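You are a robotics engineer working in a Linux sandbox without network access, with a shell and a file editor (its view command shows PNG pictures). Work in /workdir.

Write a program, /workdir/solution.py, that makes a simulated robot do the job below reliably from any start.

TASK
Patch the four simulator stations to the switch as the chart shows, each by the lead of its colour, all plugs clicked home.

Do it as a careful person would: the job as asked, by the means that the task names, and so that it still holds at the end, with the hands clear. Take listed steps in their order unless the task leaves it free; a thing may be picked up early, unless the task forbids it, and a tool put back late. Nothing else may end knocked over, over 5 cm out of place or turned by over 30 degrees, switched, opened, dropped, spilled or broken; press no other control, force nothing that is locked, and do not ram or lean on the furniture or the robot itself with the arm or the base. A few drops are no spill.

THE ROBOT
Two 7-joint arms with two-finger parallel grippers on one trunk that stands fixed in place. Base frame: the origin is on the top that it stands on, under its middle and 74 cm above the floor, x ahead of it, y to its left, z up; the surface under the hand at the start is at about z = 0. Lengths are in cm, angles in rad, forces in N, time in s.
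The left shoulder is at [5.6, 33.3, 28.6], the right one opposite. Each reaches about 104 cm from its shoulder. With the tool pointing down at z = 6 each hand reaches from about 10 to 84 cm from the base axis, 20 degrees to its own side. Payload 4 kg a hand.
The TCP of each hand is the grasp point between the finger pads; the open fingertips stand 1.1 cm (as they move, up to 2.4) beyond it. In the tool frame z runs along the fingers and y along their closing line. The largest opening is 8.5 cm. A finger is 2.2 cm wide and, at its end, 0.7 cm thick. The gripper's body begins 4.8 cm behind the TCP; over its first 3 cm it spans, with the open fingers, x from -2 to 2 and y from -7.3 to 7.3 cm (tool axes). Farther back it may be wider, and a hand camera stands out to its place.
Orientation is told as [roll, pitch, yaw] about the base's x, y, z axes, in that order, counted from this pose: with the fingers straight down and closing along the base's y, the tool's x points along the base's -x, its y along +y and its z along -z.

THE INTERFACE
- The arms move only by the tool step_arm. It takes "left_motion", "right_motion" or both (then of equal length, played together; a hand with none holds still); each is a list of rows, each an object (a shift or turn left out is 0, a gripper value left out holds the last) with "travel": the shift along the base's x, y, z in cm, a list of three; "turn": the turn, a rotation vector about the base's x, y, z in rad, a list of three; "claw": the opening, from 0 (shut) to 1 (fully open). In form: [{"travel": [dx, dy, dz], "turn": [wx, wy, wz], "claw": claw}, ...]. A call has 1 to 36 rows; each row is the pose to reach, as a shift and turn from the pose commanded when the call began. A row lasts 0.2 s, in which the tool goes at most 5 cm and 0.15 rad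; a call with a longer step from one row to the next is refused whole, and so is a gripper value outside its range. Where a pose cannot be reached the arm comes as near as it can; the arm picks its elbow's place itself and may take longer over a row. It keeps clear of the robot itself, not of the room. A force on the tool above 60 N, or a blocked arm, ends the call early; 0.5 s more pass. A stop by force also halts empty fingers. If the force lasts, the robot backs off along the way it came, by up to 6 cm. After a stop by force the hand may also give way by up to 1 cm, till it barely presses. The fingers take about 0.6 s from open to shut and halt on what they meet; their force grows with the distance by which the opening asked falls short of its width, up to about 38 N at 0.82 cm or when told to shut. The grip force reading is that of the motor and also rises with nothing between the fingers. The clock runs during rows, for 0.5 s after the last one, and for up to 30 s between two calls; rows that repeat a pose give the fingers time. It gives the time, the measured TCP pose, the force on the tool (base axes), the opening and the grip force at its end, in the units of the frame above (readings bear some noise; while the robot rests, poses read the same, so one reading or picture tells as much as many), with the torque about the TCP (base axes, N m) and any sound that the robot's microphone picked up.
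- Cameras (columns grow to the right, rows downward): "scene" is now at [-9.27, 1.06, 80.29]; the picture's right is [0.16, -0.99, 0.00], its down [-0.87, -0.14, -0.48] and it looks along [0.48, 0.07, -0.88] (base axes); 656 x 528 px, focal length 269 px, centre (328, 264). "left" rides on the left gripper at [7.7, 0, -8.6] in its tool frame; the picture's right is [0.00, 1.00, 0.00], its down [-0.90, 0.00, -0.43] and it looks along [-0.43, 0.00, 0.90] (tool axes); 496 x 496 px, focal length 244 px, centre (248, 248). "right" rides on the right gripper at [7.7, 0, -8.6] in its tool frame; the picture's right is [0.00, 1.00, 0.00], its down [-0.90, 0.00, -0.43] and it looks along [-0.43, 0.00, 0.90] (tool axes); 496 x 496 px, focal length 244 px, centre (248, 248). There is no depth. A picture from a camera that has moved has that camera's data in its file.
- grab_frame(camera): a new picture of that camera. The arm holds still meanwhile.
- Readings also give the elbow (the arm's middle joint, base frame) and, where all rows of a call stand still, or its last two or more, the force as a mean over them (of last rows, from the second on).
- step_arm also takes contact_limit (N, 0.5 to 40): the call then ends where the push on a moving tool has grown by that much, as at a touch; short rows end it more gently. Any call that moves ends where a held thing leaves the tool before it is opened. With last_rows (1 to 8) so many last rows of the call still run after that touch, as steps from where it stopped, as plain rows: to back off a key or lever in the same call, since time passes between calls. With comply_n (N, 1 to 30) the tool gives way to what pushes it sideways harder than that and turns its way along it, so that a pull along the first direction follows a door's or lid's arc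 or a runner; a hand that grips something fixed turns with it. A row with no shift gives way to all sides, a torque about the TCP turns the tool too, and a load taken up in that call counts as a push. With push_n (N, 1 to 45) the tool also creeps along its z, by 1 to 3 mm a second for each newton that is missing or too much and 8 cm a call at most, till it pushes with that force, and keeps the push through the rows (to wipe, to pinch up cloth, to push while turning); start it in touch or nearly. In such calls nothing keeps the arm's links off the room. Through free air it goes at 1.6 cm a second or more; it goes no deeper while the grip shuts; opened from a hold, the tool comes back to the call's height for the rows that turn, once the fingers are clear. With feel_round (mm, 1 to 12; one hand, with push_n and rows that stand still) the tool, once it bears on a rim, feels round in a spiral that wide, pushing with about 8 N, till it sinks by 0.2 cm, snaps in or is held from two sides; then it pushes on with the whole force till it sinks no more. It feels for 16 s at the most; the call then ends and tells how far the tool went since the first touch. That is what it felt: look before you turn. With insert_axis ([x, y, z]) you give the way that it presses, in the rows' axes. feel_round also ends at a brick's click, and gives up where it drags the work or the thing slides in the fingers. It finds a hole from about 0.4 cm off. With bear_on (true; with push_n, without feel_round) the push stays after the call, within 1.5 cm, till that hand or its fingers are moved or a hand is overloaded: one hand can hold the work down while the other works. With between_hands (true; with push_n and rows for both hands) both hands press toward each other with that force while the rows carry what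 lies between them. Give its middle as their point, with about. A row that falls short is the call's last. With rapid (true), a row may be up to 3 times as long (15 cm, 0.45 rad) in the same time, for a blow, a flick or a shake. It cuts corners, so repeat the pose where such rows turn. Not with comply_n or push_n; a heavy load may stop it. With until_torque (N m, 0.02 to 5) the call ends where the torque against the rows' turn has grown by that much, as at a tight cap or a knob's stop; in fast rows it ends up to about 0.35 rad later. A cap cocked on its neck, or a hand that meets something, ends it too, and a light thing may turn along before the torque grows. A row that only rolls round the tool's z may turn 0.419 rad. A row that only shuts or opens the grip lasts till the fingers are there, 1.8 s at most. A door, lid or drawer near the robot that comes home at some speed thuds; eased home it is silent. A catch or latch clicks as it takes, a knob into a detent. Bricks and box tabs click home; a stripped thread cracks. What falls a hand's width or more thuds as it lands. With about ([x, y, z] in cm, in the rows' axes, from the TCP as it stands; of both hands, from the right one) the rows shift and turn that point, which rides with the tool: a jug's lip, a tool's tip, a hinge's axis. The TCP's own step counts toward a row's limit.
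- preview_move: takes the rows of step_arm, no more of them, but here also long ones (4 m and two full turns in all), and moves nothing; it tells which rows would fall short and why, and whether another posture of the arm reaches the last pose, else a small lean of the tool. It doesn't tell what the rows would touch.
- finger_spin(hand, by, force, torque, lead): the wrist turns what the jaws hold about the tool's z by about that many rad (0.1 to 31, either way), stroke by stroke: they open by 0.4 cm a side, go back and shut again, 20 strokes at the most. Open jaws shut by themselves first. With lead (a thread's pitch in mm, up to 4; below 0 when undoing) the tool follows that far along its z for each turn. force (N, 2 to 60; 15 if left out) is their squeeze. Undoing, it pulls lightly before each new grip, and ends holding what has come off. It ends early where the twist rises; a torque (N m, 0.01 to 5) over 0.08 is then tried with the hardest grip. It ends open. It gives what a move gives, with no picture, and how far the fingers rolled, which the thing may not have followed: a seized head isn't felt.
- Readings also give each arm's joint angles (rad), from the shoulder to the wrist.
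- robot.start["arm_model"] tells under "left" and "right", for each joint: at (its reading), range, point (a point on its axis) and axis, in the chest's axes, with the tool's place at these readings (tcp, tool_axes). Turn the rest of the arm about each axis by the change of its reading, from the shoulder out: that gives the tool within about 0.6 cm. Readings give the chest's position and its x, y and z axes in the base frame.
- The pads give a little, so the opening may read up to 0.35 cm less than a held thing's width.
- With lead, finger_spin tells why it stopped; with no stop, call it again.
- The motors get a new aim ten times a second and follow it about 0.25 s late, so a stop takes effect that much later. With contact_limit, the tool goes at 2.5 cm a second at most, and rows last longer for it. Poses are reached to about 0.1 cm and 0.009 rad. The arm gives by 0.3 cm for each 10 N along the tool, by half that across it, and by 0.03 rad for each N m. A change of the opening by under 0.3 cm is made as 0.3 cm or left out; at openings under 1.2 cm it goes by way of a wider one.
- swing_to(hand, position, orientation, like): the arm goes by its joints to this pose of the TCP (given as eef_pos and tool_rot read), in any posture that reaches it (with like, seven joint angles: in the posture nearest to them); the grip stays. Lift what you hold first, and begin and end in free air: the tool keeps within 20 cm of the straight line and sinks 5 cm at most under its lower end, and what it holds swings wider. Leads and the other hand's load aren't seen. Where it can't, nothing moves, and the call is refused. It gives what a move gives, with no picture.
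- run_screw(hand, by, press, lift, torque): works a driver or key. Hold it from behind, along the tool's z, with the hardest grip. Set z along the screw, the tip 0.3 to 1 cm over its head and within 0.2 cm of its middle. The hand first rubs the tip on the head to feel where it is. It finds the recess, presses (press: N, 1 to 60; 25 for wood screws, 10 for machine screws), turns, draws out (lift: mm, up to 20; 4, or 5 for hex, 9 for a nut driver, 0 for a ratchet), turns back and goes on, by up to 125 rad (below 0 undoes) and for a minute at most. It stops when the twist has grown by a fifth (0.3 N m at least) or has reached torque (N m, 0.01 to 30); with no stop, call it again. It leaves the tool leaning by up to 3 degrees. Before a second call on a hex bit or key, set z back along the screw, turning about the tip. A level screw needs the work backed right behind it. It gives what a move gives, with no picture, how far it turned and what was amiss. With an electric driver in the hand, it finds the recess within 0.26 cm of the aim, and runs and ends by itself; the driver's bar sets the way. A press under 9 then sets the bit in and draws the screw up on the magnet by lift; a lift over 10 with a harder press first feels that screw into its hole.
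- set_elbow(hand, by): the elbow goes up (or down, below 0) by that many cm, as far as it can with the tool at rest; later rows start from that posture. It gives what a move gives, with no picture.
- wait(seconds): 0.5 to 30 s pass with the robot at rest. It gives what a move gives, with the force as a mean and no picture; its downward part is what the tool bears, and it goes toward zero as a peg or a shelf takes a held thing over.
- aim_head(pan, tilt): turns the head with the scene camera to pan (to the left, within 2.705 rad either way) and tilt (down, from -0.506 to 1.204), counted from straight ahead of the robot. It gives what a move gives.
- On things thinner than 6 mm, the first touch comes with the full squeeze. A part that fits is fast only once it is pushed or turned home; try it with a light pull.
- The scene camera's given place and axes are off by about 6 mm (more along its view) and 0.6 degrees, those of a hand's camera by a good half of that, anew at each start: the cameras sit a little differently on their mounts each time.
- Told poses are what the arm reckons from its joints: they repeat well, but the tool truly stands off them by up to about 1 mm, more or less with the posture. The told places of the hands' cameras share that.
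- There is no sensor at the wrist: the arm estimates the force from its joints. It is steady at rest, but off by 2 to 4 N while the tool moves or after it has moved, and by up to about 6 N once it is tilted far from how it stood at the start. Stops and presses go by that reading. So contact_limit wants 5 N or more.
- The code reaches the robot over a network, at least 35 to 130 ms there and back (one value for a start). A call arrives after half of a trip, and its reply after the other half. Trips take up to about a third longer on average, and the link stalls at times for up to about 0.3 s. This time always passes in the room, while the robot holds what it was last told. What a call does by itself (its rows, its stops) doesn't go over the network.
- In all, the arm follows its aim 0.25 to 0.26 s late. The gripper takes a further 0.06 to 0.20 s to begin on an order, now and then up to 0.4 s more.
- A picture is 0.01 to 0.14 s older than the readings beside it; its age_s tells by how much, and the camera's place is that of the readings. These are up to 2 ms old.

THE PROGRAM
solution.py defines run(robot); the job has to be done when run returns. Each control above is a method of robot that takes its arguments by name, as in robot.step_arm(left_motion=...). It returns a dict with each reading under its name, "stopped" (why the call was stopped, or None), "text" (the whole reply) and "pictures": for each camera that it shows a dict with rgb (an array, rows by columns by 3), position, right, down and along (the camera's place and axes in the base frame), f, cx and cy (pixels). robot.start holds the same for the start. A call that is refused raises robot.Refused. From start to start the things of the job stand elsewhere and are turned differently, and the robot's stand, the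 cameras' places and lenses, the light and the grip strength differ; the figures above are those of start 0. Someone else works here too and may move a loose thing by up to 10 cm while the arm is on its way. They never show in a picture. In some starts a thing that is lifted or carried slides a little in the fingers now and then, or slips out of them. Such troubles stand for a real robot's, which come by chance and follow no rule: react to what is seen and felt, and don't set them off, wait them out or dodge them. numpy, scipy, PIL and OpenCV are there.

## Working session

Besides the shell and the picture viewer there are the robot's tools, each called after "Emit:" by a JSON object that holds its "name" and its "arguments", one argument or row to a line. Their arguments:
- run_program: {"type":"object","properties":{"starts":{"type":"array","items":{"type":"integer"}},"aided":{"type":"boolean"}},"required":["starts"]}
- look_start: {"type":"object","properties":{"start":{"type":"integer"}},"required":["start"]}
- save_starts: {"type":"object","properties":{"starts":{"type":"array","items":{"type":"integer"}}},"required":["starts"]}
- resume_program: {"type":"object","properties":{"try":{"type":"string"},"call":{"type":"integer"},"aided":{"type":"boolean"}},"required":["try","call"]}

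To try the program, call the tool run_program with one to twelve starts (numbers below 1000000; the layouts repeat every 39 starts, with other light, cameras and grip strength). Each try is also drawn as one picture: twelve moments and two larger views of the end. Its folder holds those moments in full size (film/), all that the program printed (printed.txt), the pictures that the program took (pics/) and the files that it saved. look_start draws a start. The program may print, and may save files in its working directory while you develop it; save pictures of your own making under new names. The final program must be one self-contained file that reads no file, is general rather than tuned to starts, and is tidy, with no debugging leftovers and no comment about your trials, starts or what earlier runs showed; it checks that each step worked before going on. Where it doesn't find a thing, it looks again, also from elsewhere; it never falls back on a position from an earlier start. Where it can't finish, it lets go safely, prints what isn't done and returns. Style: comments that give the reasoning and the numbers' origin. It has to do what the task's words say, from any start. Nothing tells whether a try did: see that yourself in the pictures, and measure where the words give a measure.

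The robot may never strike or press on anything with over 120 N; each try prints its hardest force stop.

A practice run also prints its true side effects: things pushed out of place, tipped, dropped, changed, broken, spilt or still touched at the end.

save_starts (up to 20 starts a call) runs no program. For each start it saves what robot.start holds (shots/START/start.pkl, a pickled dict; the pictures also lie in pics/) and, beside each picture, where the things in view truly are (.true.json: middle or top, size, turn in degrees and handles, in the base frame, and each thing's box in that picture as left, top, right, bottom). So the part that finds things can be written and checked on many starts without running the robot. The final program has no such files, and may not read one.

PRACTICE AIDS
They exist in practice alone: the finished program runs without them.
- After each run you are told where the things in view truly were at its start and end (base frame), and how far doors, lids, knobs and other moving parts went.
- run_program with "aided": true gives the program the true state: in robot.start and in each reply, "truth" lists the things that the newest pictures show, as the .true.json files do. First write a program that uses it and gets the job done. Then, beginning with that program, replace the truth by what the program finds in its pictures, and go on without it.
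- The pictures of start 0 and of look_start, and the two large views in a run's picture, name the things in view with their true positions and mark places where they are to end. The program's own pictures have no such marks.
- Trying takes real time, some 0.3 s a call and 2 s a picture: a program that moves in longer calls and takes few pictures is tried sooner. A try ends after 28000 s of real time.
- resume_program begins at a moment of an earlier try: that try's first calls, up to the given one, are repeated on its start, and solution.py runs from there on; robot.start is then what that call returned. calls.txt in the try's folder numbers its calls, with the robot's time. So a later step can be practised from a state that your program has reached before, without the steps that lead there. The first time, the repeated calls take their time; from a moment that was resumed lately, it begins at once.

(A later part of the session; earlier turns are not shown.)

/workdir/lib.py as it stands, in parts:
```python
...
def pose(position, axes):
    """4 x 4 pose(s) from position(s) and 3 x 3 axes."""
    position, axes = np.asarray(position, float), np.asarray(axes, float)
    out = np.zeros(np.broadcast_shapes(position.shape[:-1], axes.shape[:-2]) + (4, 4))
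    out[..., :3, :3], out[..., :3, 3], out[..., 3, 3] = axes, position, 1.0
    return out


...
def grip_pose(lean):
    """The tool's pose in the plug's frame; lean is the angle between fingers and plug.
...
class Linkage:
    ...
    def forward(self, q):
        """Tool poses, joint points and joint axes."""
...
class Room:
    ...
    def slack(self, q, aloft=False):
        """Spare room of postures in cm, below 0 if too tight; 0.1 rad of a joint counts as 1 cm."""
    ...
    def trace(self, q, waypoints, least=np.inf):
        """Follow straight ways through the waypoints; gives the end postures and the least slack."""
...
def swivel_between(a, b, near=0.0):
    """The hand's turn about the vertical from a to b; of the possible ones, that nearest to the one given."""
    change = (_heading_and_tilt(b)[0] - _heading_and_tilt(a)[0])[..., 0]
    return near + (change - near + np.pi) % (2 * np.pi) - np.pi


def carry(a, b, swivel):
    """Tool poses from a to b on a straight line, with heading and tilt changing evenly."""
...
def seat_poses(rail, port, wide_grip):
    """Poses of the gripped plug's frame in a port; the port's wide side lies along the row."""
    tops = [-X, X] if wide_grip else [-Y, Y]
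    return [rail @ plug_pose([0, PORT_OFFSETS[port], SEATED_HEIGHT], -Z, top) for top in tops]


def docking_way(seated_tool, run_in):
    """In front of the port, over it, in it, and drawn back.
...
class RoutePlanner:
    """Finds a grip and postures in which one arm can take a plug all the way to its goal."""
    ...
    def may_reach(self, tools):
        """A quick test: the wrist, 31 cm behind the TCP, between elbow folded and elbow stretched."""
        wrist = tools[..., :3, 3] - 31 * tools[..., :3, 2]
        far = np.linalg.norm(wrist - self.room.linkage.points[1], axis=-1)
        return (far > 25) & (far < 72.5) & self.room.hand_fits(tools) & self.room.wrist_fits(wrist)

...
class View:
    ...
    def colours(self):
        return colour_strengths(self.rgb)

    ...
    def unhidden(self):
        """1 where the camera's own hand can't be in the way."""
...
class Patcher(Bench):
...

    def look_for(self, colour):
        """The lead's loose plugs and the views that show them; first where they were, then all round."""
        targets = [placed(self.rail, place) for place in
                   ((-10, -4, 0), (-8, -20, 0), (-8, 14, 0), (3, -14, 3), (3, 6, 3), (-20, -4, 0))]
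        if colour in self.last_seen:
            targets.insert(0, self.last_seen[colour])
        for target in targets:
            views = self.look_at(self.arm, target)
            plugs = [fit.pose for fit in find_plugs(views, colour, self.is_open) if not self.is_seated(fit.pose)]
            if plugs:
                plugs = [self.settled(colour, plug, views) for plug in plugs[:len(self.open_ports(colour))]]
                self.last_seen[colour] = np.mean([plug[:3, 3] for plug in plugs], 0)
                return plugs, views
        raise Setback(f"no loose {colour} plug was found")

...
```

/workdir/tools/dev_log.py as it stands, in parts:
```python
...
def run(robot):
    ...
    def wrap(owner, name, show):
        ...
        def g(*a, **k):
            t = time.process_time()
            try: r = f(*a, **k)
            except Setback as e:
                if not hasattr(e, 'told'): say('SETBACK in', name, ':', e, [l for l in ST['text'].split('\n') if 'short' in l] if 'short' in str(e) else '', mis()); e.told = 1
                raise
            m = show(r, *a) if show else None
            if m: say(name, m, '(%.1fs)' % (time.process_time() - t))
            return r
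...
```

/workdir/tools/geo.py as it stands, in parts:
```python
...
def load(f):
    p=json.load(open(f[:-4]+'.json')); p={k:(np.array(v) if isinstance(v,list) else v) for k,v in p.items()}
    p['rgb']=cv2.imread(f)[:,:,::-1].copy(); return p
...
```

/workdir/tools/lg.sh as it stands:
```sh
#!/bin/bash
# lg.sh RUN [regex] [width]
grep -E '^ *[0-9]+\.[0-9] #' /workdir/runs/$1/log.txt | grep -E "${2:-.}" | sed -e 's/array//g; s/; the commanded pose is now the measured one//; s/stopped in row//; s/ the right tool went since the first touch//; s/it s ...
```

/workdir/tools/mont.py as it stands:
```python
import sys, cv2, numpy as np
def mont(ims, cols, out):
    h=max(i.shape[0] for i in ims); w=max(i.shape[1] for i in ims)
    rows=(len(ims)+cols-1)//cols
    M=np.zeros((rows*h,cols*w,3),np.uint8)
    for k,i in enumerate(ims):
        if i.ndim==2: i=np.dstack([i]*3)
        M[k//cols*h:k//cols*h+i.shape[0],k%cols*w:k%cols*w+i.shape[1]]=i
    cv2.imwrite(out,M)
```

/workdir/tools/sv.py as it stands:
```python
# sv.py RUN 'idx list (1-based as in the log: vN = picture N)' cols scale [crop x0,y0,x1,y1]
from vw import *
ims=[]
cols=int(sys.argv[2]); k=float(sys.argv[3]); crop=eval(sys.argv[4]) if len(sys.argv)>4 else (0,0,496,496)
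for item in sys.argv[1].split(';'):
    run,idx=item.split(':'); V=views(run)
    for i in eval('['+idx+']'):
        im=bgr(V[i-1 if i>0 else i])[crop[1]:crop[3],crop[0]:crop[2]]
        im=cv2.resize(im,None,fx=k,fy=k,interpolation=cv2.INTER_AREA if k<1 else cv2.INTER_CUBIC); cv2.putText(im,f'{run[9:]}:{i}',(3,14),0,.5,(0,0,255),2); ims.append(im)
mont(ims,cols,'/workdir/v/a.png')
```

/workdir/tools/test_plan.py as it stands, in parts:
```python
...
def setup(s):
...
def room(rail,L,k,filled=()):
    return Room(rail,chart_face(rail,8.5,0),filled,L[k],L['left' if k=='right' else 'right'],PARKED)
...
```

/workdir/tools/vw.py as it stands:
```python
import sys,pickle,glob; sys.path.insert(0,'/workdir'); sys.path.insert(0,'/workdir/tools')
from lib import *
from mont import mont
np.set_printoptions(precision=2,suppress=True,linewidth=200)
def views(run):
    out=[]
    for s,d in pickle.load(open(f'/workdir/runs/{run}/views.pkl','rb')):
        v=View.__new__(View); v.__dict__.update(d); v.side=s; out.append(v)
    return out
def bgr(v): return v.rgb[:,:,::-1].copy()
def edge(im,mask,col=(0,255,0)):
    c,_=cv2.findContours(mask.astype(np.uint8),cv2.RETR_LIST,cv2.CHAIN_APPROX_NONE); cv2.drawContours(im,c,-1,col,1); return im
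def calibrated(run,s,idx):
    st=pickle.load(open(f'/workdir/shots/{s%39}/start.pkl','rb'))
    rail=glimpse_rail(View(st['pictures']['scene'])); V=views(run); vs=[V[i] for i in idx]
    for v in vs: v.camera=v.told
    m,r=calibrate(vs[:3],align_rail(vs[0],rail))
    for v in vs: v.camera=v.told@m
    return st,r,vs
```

```bash
cd /workdir && for s in 1 13 18; do echo == $s; tools/lg.sh 013_start$s 'SETBACK|look_for|DONE|route_to' 400 | sed -E 's/ nose/ n/g; s/SETBACK in/!/; s/look_for/L/; s/T\[.*//' | cut -c1-150; done
```

```text
== 1
 25.9 #18 v7 L red ['[29.92 25.52 1.06] n[ 0.14 -0.99 0.02] roll2', '[33.93 24.65 0.71] n[ 0.18 -0.98 -0. ] roll90'] 
 65.6 #33 v12 L red ['[29.99 25.56 0.65] n[ 0.13 -0.99 -0. ] roll-0', '[33.96 24.65 0.65] n[ 0.17 -0.99 0. ] roll-0'] 
 93.0 #50 v16 push_home DONE red 5 seat[-1. 0.]
 96.5 #54 v18 L red ['[33.77 19.72 0.65] n[-0.71 -0.7 -0. ] roll0'] 
 96.5 #54 v18 route_to_spot 1: left port None lean 62 roll 0.20 cost 2.2 [19.72 16.88 0.65] n[-0.92 -0.38 0. ] roll0 swivel -0.3 (2.1s)
 122.7 #71 v23 L red ['[20.73 16.84 0.66] n[-0.98 -0.2 -0. ] roll-0'] 
 138.8 #79 v25 L red ['[20.76 16.88 0.97] n[-0.94 -0.21 -0.26] roll-0'] 
 173.3 #93 v29 ! push_home : the red plug did not click home mis 0.13
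 185.4 #101 v31 L red ['[22.92 16.13 1.66] n[-0.81 0.42 -0.42] roll-1'] 
 215.4 #119 v35 push_home DONE red 2 seat[ 0. -1.]
 229.9 #125 v37 L green ['[21.47 29.86 0.65] n[-0.79 -0.62 -0. ] roll-0', '[33.59 24.24 0.66] n[-0.76 -0.66 -0. ] roll0'] 
 251.1 #134 v39 L green ['[21.53 29.84 0.66] n[-0.79 -0.62 -0. ] roll-0', '[33.64 24.23 0.66] n[-0.76 -0.65 -0. ] roll0'] 
 269.8 #146 v43 ! check_hold : the green plug has slipped mis 0.30
 284.2 #154 v45 L green ['[21.64 29.67 0.66] n[-0.92 -0.39 -0. ] roll0', '[33.32 23.92 0.65] n[-0.84 -0.54 -0. ] roll0'] 
 301.2 #165 v49 ! check_hold : the green plug has slipped mis 0.30
 317.1 #174 v51 L green ['[21.64 29.61 0.72] n[-0.95 -0.32 -0. ] roll90', '[33.13 23.98 0.66] n[-0.86 -0.52 -0. ] roll0'] 
 333.4 #186 v55 ! check_hold : the green plug has slipped mis 0.32
 347.3 #194 v57 L green ['[21.58 29.64 0.66] n[-0.96 -0.27 -0. ] roll0', '[32.97 24.19 0.65] n[-0.87 -0.49 -0. ] roll0'] 
 370.5 #208 v61 ! push_home : the green plug did not click home mis 0.30
 386.8 #217 v63 L green ['[21.66 29.56 0.73] n[-0.98 -0.18 -0. ] roll90', '[32.79 23.96 0.67] n[-0.87 -0.49 -0. ] roll0'] 
 404.6 #229 v67 ! check_hold : the green plug has slipped mis 0.33
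 417.9 #237 v69 L green ['[20.93 28.67 0.65] n[-1. -0.02 -0. ] roll0', '[32.99 23.78 0.66] n[-0.87 -0.5 -0. ] roll0'] 
 435.0 #248 v73 ! check_hold : the green plug has slipped mis 0.32
 451.0 #257 v75 L green ['[20.66 28.43 0.66] n[-1. 0.01 -0. ] roll-0', '[32.75 23.8 0.67] n[-0.89 -0.46 -0. ] roll0'] 
 467.1 #268 v79 ! check_hold : the green plug has slipped mis 0.31
 479.5 #276 v81 L yellow ['[29.49 15.96 0.65] n[ 0. 1. -0.] roll-0', '[33.75 15.8 0.65] n[ 0.02 1. -0. ] roll0'] 
 500.4 #285 v83 L yellow ['[29.47 15.96 0.65] n[ 0. 1. -0.] roll-0', '[33.74 15.84 0.65] n[ 0.02 1. -0. ] roll-0'] 
 532.1 #303 v87 push_home DONE yellow 6 seat[-1. -0.]
 536.5 #307 v89 L yellow ['[28.65 15.77 0.71] n[-0.41 0.91 -0. ] roll90'] 
 564.4 #322 v93 ! push_home : the yellow plug did not click home mis 0.13
 581.5 #331 v95 L yellow ['[28.51 15.9 0.71] n[ 0.3 0.96 -0. ] roll90'] 
 609.9 #347 v99 ! push_home : the yellow plug did not click home mis 0.12
 630.6 #357 v101 L yellow ['[28.81 15.73 0.67] n[ 0.41 0.91 -0. ] roll0'] 
 648.4 #368 v104 ! advance : as it is held, the yellow plug can't reach a port mis 0.10
 664.8 #378 v106 L yellow ['[28.87 15.64 0.67] n[ 0.45 0.89 -0. ] roll0'] 
 682.6 #389 v109 ! advance : as it is held, the yellow plug can't reach a port mis 0.09
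 698.3 #398 v111 L yellow ['[28.96 15.55 0.67] n[ 0.5 0.87 -0. ] roll0'] 
 716.4 #409 v114 ! advance : as it is held, the yellow plug can't reach a port mis 0.10
 732.1 #418 v116 L yellow ['[29.13 15.46 0.67] n[ 0.52 0.85 -0. ] roll0'] 
 751.4 #430 v119 ! advance : as it is held, the yellow plug can't reach a port mis 0.10
 765.3 #439 v121 L purple ['[28.18 0.02 0.66] n[-0.45 0.89 -0. ] roll-0', '[24.24 -1.65 0.66] n[-0.39 0.92 -0. ] roll-0'] 
 796.1 #457 v125 push_home DONE purple 1 seat[-1. -0.]
 801.4 #461 v127 L purple ['[23.07 -0.85 1.1 ] n[-0.89 -0.41 -0.17] roll2'] 
 828.4 #478 v131 push_home DONE purple 8 seat[-1. -0.]
== 13
 26.8 #18 v7 L red ['[21.56 13.25 0.66] n[-0.08 -1. -0. ] roll0', '[25.68 13.98 0.71] n[-0.01 -1. -0. ] roll90'] 
 49.9 #32 v11 ! push_home : the red plug did not click home mis 0.09
 65.3 #41 v13 L red ['[21.84 13.19 1.08] n[-0.31 -0.93 -0.2 ] roll4', '[25.95 12.85 0.65] n[ 0.02 -1. -0. ] roll0'] 
 92.3 #55 v17 ! push_home : the red plug did not click home mis 0.08
 106.1 #63 v19 L red ['[22.38 13.19 1.2 ] n[-0.65 -0.72 -0.24] roll-2', '[26.36 12.08 0.65] n[-0.02 -1. -0. ] roll0'] 
 142.3 #77 v23 ! push_home : the red plug did not click home mis 0.14
 155.2 #85 v25 L red ['[22.12 12.18 0.91] n[-0.95 -0.29 -0.09] roll61', '[26.09 8.31 0.65] n[-0.02 -1. -0. ] roll0'] 
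 166.5 #94 v28 ! advance : as it is held, the red plug can't reach a port mis 0.13
 177.1 #102 v30 L red ['[22.18 12.03 0.95] n[-0.96 -0.26 -0.1 ] roll61', '[26.1 8.28 0.66] n[-0.08 -1. -0. ] roll0'] 
 187.0 #108 v32 ! pick_up : the fingers met something over the red plug mis 0.08
 194.4 #114 v34 L red ['[26.12 8.3 0.66] n[-0.08 -1. -0. ] roll0', '[22.17 12.02 1.2 ] n[-0.96 -0.26 -0.11] roll-7'] 
 229.1 #128 v38 ! push_home : the red plug did not click home mis 0.11
 242.7 #136 v40 L red ['[22.78 11.53 1.02] n[-1. -0.01 -0.1 ] roll55', '[26.08 6.71 0.66] n[-0.13 -0.99 -0. ] roll0'] 
 274.5 #150 v44 ! push_home : the red plug did not click home mis 0.14
 290.4 #159 v46 L red ['[21.76 10.09 0.67] n[-1. -0.09 -0. ] roll-0', '[26.69 7.48 1.14] n[-0.53 -0.81 -0.25] roll80'] 
 313.6 #173 v50 ! push_home : the red plug did not click home mis 0.11
 326.6 #181 v52 L green ['[10.84 16.67 0.65] n[-0.48 -0.88 -0. ] roll-0', '[14.34 14.47 0.66] n[-0.4 -0.92 -0. ] roll0'] 
 354.4 #198 v56 push_home DONE green 4 seat[-1. -0.]
 359.1 #202 v58 L green ['[ 9.95 17.12 0.65] n[-0.82 -0.57 -0. ] roll-0'] 
 391.5 #221 v62 push_home DONE green 7 seat[-0. 1.]
 400.6 #226 v64 L yellow ['[18.59 0.32 0.67] n[-0.03 1. -0. ] roll-0', '[22.79 0.54 0.66] n[-0.01 1. -0. ] roll0'] 
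 441.0 #244 v70 L yellow ['[18.66 0.34 0.66] n[-0.02 1. -0. ] roll-0', '[22.88 0.53 0.65] n[-0.01 1. -0. ] roll-0'] 
 469.3 #261 v74 push_home DONE yellow 6 seat[-1. 0.]
 477.4 #266 v76 L yellow ['[22.75 2.32 0.65] n[-0.77 0.64 -0. ] roll-0'] 
 477.4 #266 v76 route_to_spot 1: left port None lean 80 roll -0.00 cost -0.9 [20.32 11.76 0.65] n[-0.38 0.92 0. ] roll0 swivel -0.5 (3.1s)
 490.4 #273 v78 ! pick_up : the fingers met something over the yellow plug mis 0.13
 496.5 #279 v80 L yellow ['[22.7 2.4 0.65] n[-0.77 0.64 -0. ] roll-0'] 
 496.5 #279 v80 route_to_spot 1: left port None lean 80 roll -0.00 cost -1.5 [20.32 11.76 0.65] n[-0.38 0.92 0. ] roll0 swivel -0.5 (2.7s)
 506.6 #285 v82 ! pick_up : the fingers met something over the yellow plug mis 0.13
 512.8 #291 v84 L yellow ['[22.67 2.44 0.65] n[-0.77 0.63 -0. ] roll-0'] 
 512.8 #291 v84 route_to_spot 1: left port None lean 80 roll -0.00 cost -1.6 [20.32 11.76 0.65] n[-0.38 0.92 0. ] roll0 swivel -0.5 (2.8s)
 523.0 #297 v86 ! pick_up : the fingers met something over the yellow plug mis 0.13
 529.2 #303 v88 L yellow ['[22.65 2.48 0.65] n[-0.78 0.62 -0. ] roll-0'] 
 529.2 #303 v88 route_to_spot 1: left port None lean 80 roll -0.00 cost -1.6 [20.32 11.76 0.65] n[-0.38 0.92 0. ] roll0 swivel -0.5 (2.3s)
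 538.5 #309 v90 ! pick_up : the fingers met something over the yellow plug mis 0.14
 544.6 #315 v92 L yellow ['[22.45 2.53 1.01] n[-0.77 0.63 -0.09] roll-4'] 
 544.6 #315 v92 route_to_spot 1: left port None lean 80 roll -0.07 cost -0.8 [20.32 11.76 0.65] n[-0.38 0.92 0. ] roll0 swivel -0.5 (2.7s)
 554.2 #321 v94 ! pick_up : the fingers met something over the yellow plug mis 0.12
 560.2 #327 v96 L yellow ['[22.58 2.59 0.65] n[-0.79 0.61 -0. ] roll-0'] 
 560.2 #327 v96 route_to_spot 1: left port None lean 80 roll -0.00 cost -1.6 [20.32 11.76 0.65] n[-0.38 0.92 0. ] roll0 swivel -0.5 (3.1s)
 570.2 #333 v98 ! pick_up : the fingers met something over the yellow plug mis 0.13
 576.0 #339 v100 L purple ['[12.48 5.51 0.65] n[-0.62 0.79 -0. ] roll-0', '[9.02 3.27 0.7 ] n[-0.64 0.77 -0. ] roll90'] 
 596.5 #351 v104 ! check_hold : the purple plug has slipped mis 0.37
 608.6 #359 v106 L purple ['[13.4 5.19 1.22] n[-0.87 0.39 -0.31] roll21', '[10.54 1.44 0.65] n[-0.54 0.84 -0. ] roll-0'] 
 624.6 #370 v110 ! check_hold : the purple plug has slipped mis 0.41
 636.7 #378 v112 L purple ['[14.44 4.18 1.25] n[-0.99 0.05 -0.14] roll33', '[10.54 1.77 1.01] n[-0.59 0.78 -0.2 ] roll-1'] 
 651.4 #389 v116 ! check_hold : the purple plug has slipped mis 0.38
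 662.7 #397 v118 L purple ['[10.6 1.8 0.95] n[-0.58 0.76 -0.3 ] roll0', '[14.62 4.04 1.18] n[-0.98 0.02 -0.19] roll31'] 
 692.5 #414 v122 push_home DONE purple 8 seat[-1. 0.]
 698.6 #419 v124 L purple ['[14.84 4.5 0.66] n[-1. -0.09 -0. ] roll-0'] 
 698.6 #419 v124 route_to_spot 1: left port None lean 80 roll -0.00 cost -0.0 [16.82 11.78 0.65] n[-0.71 0.71 0. ] roll0 swivel -0.9 (2.7s)
 723.7 #437 v129 L purple ['[15.86 9.28 0.89] n[-0.94 0.27 -0.2 ] roll88'] 
 748.2 #451 v133 ! push_home : the purple plug did not click home mis 0.20
 762.0 #460 v135 L purple ['[16. 8.93 0.71] n[-0.55 -0.84 -0. ] roll90'] 
 785.1 #474 v139 ! push_home : the purple plug did not click home mis 0.19
 798.3 #483 v141 L purple ['[16.23 8.82 0.7 ] n[-0.44 -0.9 -0. ] roll90'] 
 820.3 #497 v145 ! push_home : the purple plug did not click home mis 0.27
== 18
 23.9 #17 v7 L red ['[24.52 16.58 0.65] n[ 0.19 -0.98 -0. ] roll0', '[28.51 17.45 0.65] n[ 0.31 -0.95 -0. ] roll0'] 
 58.3 #35 v11 push_home DONE red 2 seat[-1. 0.]
 67.9 #41 v13 L red ['[29.98 16.2 0.65] n[-0.45 -0.89 -0. ] roll-0'] 
 67.9 #41 v13 route_to_spot 1: right port None lean 80 roll 0.20 cost 0.8 [28.71 13.9 0.65] n[-0.38 -0.92 0. ] roll0 swivel 0.1
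 95.8 #59 v18 L red ['[28.8 13.94 0.7 ] n[-0.4 -0.91 -0. ] roll90'] 
 126.7 #77 v24 L red ['[28.72 13.92 0.7 ] n[-0.4 -0.92 -0. ] roll90'] 
 174.1 #100 v28 push_home DONE red 5 seat[-0. 1.]
 183.1 #106 v30 L green ['[18.52 15.33 0.65] n[ 0.01 -1. -0. ] roll0', '[14.37 15.72 0.65] n[-0.11 -0.99 -0. ] roll-0'] 
 199.6 #111 v30 ! L : the right arm was stopped: stopped (right hand): the arm was blocked (hand on something outside) mis 0.12
 207.6 #117 v32 L green ['[14.42 15.71 0.66] n[-0.11 -0.99 -0. ] roll0', '[18.57 15.29 0.65] n[ 0.01 -1. -0. ] roll0'] 
 245.8 #131 v36 ! push_home : the green plug did not click home mis 0.12
 261.2 #140 v38 L green ['[17.13 14.73 0.85] n[-0.07 -0.99 -0.09] roll28', '[14.17 16. 0.7 ] n[-0.78 -0.62 -0. ] roll90'] 
 272.5 #147 v40 ! close_on : the fingers closed to 1.92 cm, not on the green boot alone mis 0.09
 282.5 #155 v42 L green ['[13.42 17.11 0.65] n[-0.79 -0.62 0. ] roll0', '[16.32 14.96 0.65] n[-0.16 -0.99 0. ] roll0'] 
 294.3 #163 v44 ! pick_up : the right arm was stopped: 5 (right hand): the held thing left the tool mis 0.14
 300.5 #169 v46 L green ['[12.45 17.27 0.65] n[-0.79 -0.61 0. ] roll-0', '[15.79 14.94 0.65] n[-0.23 -0.97 0. ] roll0'] 
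 311.8 #177 v48 ! pick_up : the right arm was stopped: 5 (right hand): the held thing left the tool mis 0.13
 317.9 #183 v50 L green ['[10.99 17.11 0.65] n[-0.79 -0.61 0. ] roll0', '[15.59 14.52 0.65] n[-0.06 -1. -0. ] roll0'] 
 344.5 #200 v54 push_home DONE green 4 seat[-1. 0.]
 351.2 #204 v56 L green ['[20.49 10.98 1.08] n[-0.96 -0.07 -0.29] roll-4'] 
 377.4 #218 v60 ! push_home : the green plug did not click home mis 0.23
 390.9 #226 v62 L yellow ['[29.81 2.06 0.66] n[-0.04 1. -0. ] roll0', '[25.63 1.83 0.66] n[-0.04 1. -0. ] roll0'] 
 404.9 #230 v62 ! L : the left arm was stopped: stopped (left hand): the arm was blocked (hand on something outside) mis 0.10
 407.4 #232 v62 ! L : the left arm was stopped: stopped (left hand): the arm was blocked (hand on something outside) mis 0.10
 409.9 #234 v62 ! L : the left arm was stopped: stopped (left hand): the arm was blocked (hand on something outside) mis 0.10
 412.5 #236 v62 ! L : the left arm was stopped: stopped (left hand): the arm was blocked (hand on something outside) mis 0.10
 416.0 #238 v62 ! L : the left arm was stopped: stopped (left hand): the arm was blocked (hand on something outside) mis 0.10
 426.8 #244 v64 L yellow ['[25.61 1.79 0.66] n[-0.05 1. -0. ] roll0', '[29.8 2.01 0.66] n[-0.04 1. -0. ] roll0'] 
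 436.0 #246 v64 ! come_over : a swing was refused: it found no way there; nothing moved mis 0.10
 444.5 #252 v66 L yellow ['[29.79 2.05 0.65] n[-0.03 1. -0. ] roll0', '[25.59 1.81 0.65] n[-0.04 1. -0. ] roll-0'] 
 484.4 #271 v70 ! push_home : the yellow plug did not click home mis 0.12
 500.3 #280 v72 L purple ['[14.42 4.75 0.65] n[ 0.47 0.88 -0. ] roll-0', '[18.13 2.75 0.65] n[ 0.48 0.88 -0. ] roll-0'] 
 528.9 #297 v76 push_home DONE purple 8 seat[-1. -0.]
 534.7 #301 v78 L purple ['[20.04 1.34 0.7 ] n[-0.39 0.92 -0. ] roll90'] 
 561.4 #318 v82 push_home DONE purple 1 seat[-0. 1.]
```

```bash
cd /workdir && tools/lg.sh 013_start13 'contact_limit|look_again' 300 | grep -E ' v(77|78|82|86|32) ' | sed 's/the force on the tool changed.*got//' ; tools/lg.sh 013_start18 . 250 | grep -E ' v(4[0-8]) ' | grep -v ranked; python tools/sv.py '013_start13:75,77,78;013_start18:40,43,44' 3 0.9
```

```text
 185.1 #107 v32 look_again [22.19 12.04 0.91] nose[-0.96 -0.27 -0.07] roll60 mis 0.08
 187.0 #108 v32 step_arm {'contact_limit': 10} 3 (right hand):  [] [([ 3.3, 2. , -0.1])]
 486.1 #270 v77 look_again [22.71 2.33 0.66] nose[-0.77 0.64 -0. ] roll-0 mis 0.12
 488.1 #272 v78 look_again [22.71 2.34 0.66] nose[-0.77 0.64 -0.01] roll-0 mis 0.13
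 490.4 #273 v78 step_arm {'contact_limit': 10} 3 (left hand):  [] [([-1.4, -1.5, -0.7])]
 504.2 #284 v82 look_again [22.66 2.38 0.68] nose[-0.78 0.63 -0.01] roll-0 mis 0.13
 506.6 #285 v82 step_arm {'contact_limit': 10} 3 (left hand):  [] [([ 0.2, -0.6, 0.1])]
 520.7 #296 v86 look_again [22.64 2.42 0.68] nose[-0.78 0.62 -0.01] roll-0 mis 0.13
 523.0 #297 v86 step_arm {'contact_limit': 10} 3 (left hand):  [] [([ 0.1, -1.1, 0. ])]
 269.6 #145 v40 look_again [17.15 14.71 0.81] nose[-0.08 -1. -0.02] roll27 mis 0.09
 272.5 #147 v40 SETBACK in close_on : the fingers closed to 1.92 cm, not on the green boot alone mis 0.09
 282.5 #155 v42 look_for green ['[13.42 17.11 0.65] nose[-0.79 -0.62 0. ] roll0', '[16.32 14.96 0.65] nose[-0.16 -0.99 0. ] roll0'] T[(([12.9, 16.7, 0.8]), -53, 94, 1.6), (([16.2, 14.2, 0.9]), -11, 96, 1.7)] (1.6s)
 287.3 #158 v43 look_again [13.4 17.1 0.65] nose[-0.79 -0.61 0. ] roll0 mis 0.13
 289.4 #160 v44 look_again [13.41 17.09 0.65] nose[-0.79 -0.61 0. ] roll0 mis 0.14
 292.7 #162 v44 close_on w 1.40 tip[ 0.04 -0. 0.47] lean54.0
 294.3 #163 v44 step_arm {} 5 (right hand): the held thing left the tool [] [([2.3, 1.9, 0. ])]
 294.3 #163 v44 SETBACK in pick_up : the right arm was stopped: 5 (right hand): the held thing left the tool mis 0.14
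 300.5 #169 v46 look_for green ['[12.45 17.27 0.65] nose[-0.79 -0.61 0. ] roll-0', '[15.79 14.94 0.65] nose[-0.23 -0.97 0. ] roll0'] T[(([11.9, 16.8, 0.7]), -53, 92, 1.4), (([15.6, 14.2, 1. ]), -15, 100, 1.9)] (1.5s)
 305.1 #172 v47 look_again [12.45 17.26 0.65] nose[-0.79 -0.61 0. ] roll-0 mis 0.13
 307.0 #174 v48 look_again [12.47 17.26 0.65] nose[-0.79 -0.61 0. ] roll-0 mis 0.13
 310.3 #176 v48 close_on w 1.40 tip[-0.02 -0. 0.35] lean54.2
 311.8 #177 v48 step_arm {} 5 (right hand): the held thing left the tool [] [([ 2.1, 3.9, -0.8])]
 311.8 #177 v48 SETBACK in pick_up : the right arm was stopped: 5 (right hand): the held thing left the tool mis 0.13
```

View /workdir/v/a.png

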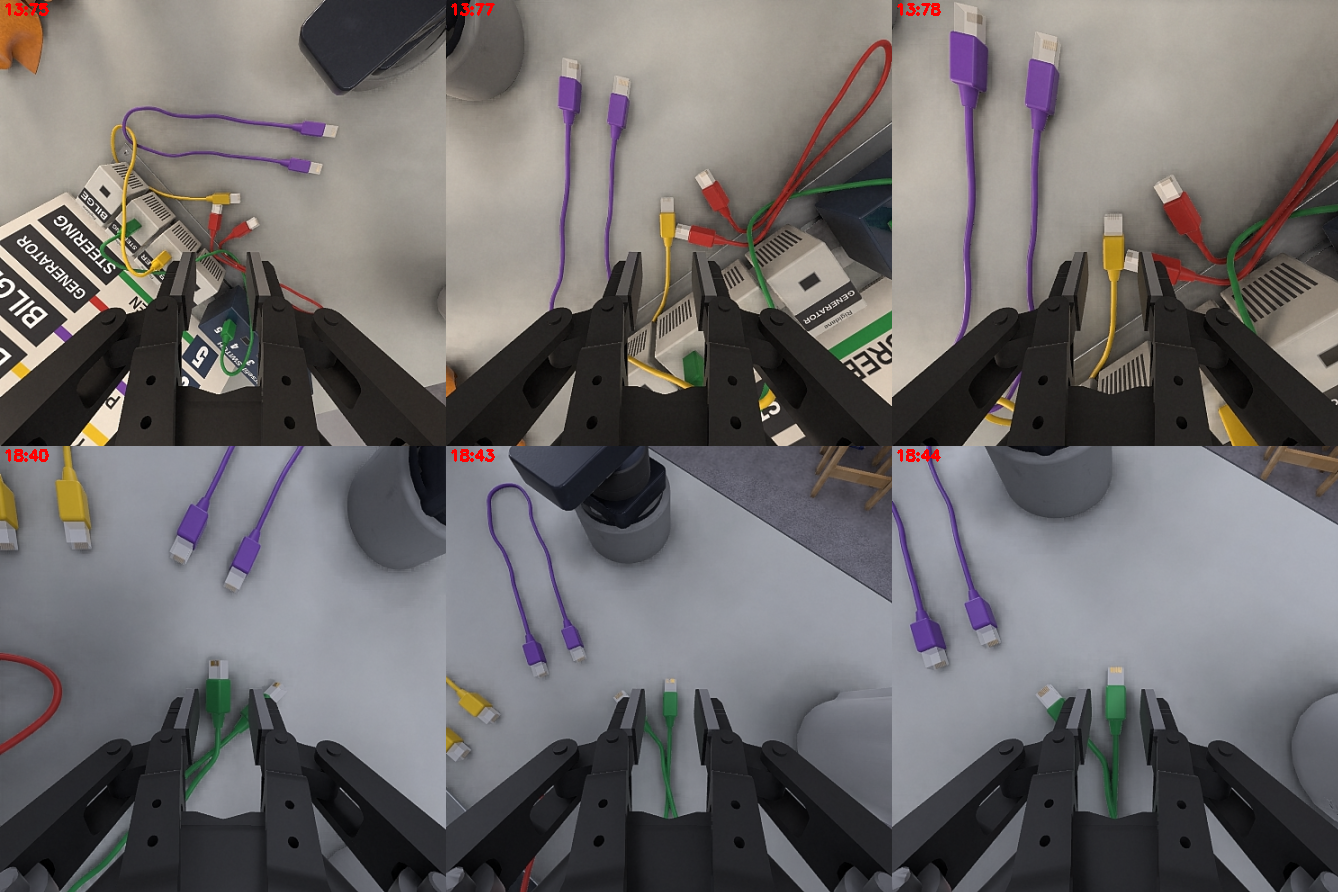

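```bash
cd /workdir && cat > tools/t11.py <<'E'
from vw import *
from test_plan import setup, room
st,rail,L,plugs=setup(0); rail=pose([41.76,10.98,0],np.eye(3))
J={j[0]:j[2] for j in pickle.load(open('/workdir/runs/013_start0/joints.pkl','rb'))}
q=np.array(J[187]['right']); R=room(rail,L,'right',[2,4]); T=L['right'].forward(q[None])[0][0]
print(q,T[:3,3],R.slack(q[None]))
for seat in seat_poses(rail,7,False):
    for run_in in (4,1):
        way=docking_way(seat@grip_pose(np.radians(54)),run_in)
        pl=RoutePlanner(R,q); print(seat[:3,2],pl.may_reach(np.array(way)))
        sw=swivel_between(T,way[0]); qq=q[None]
        if pl.may_reach(np.array(way)).all():
          for w in carry(T,way[0],sw)+list(way[1:]):
            qq,sl=R.trace(qq,[w]); print('  ',qq[0],sl)
E
cd tools && python t11.py
```

```text
[ 0.71  1.2  -0.81  0.88 -2.78 -1.77 -0.74] [27.62 11.68 11.33] [1.69]
[ 0. -1.  0.] [ True  True  True  True]
   [ 0.58  0.96 -0.84  1.35 -2.62 -1.39 -0.67] [2.52]
   [ 0.39  0.75 -0.9   1.79 -2.43 -0.96 -0.62] [3.51]
   [ 0.12  0.6  -0.9   2.16 -2.15 -0.44 -0.56] [2.46]
   [-0.02  0.54 -0.5   2.38 -1.86  0.28 -0.32] [-3.37]
   [-0.37  0.79 -0.43  2.28 -1.34  0.66 -0.22] [0.66]
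   [-0.34  0.8  -0.4   2.15 -1.23  0.71 -0.37] [2.12]
   [-0.34  0.85 -0.4   2.15 -1.26  0.68 -0.31] [2.78]
   [-0.4   0.77 -0.35  2.14 -1.12  0.79 -0.42] [2.81]
[ 0. -1.  0.] [ True  True  True  True]
   [ 0.58  0.97 -0.84  1.33 -2.61 -1.4  -0.66] [2.54]
   [ 0.38  0.77 -0.9   1.76 -2.42 -0.98 -0.59] [3.57]
   [ 0.08  0.63 -0.92  2.12 -2.17 -0.47 -0.5 ] [2.73]
   [-0.26  0.67 -0.81  2.3  -1.81  0.06 -0.32] [1.3]
   [-0.58  0.93 -1.03  2.27 -1.07  0.01 -0.72] [-12.39]
   [-0.59  0.95 -0.79  2.14 -0.91  0.42 -0.66] [2.16]
   [-0.59  1.01 -0.79  2.14 -0.91  0.38 -0.62] [2.87]
   [-0.65  0.89 -0.72  2.13 -0.84  0.55 -0.68] [2.9]
[0. 1. 0.] [ True  True False False]
[0. 1. 0.] [ True  True False False]
```

```bash
cd /workdir && cat > tools/t16.py <<'E'
from vw import *
ims=[]
for run,i,c in [('013_start1',43,'green'),('013_start1',61,'green'),('013_start13',104,'purple'),('013_start13',145,'purple'),('013_start18',60,'green'),('013_start0',11,'red')]:
    v=views(run)[i-1]; crop=(slice(215,365),slice(198,298))
    a=bgr(v)[crop]; s=np.uint8(np.clip(v.colours[c][crop]*500,0,255)); 
    hsv=cv2.cvtColor(v.rgb.astype(np.float32),cv2.COLOR_RGB2HSV)
    sat=np.uint8(hsv[...,1][crop]*255*(v.colours[c][crop]>0))
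    ims+= [cv2.resize(x,None,fx=2.4,fy=2.4,interpolation=cv2.INTER_CUBIC) for x in (edge(a,v.unhidden[crop]==0),cv2.cvtColor(s,8),cv2.cvtColor(sat,8))]
mont(ims,6,'/workdir/v/a.png')
E
cd tools && python t16.py
```

```text
(no output)
```

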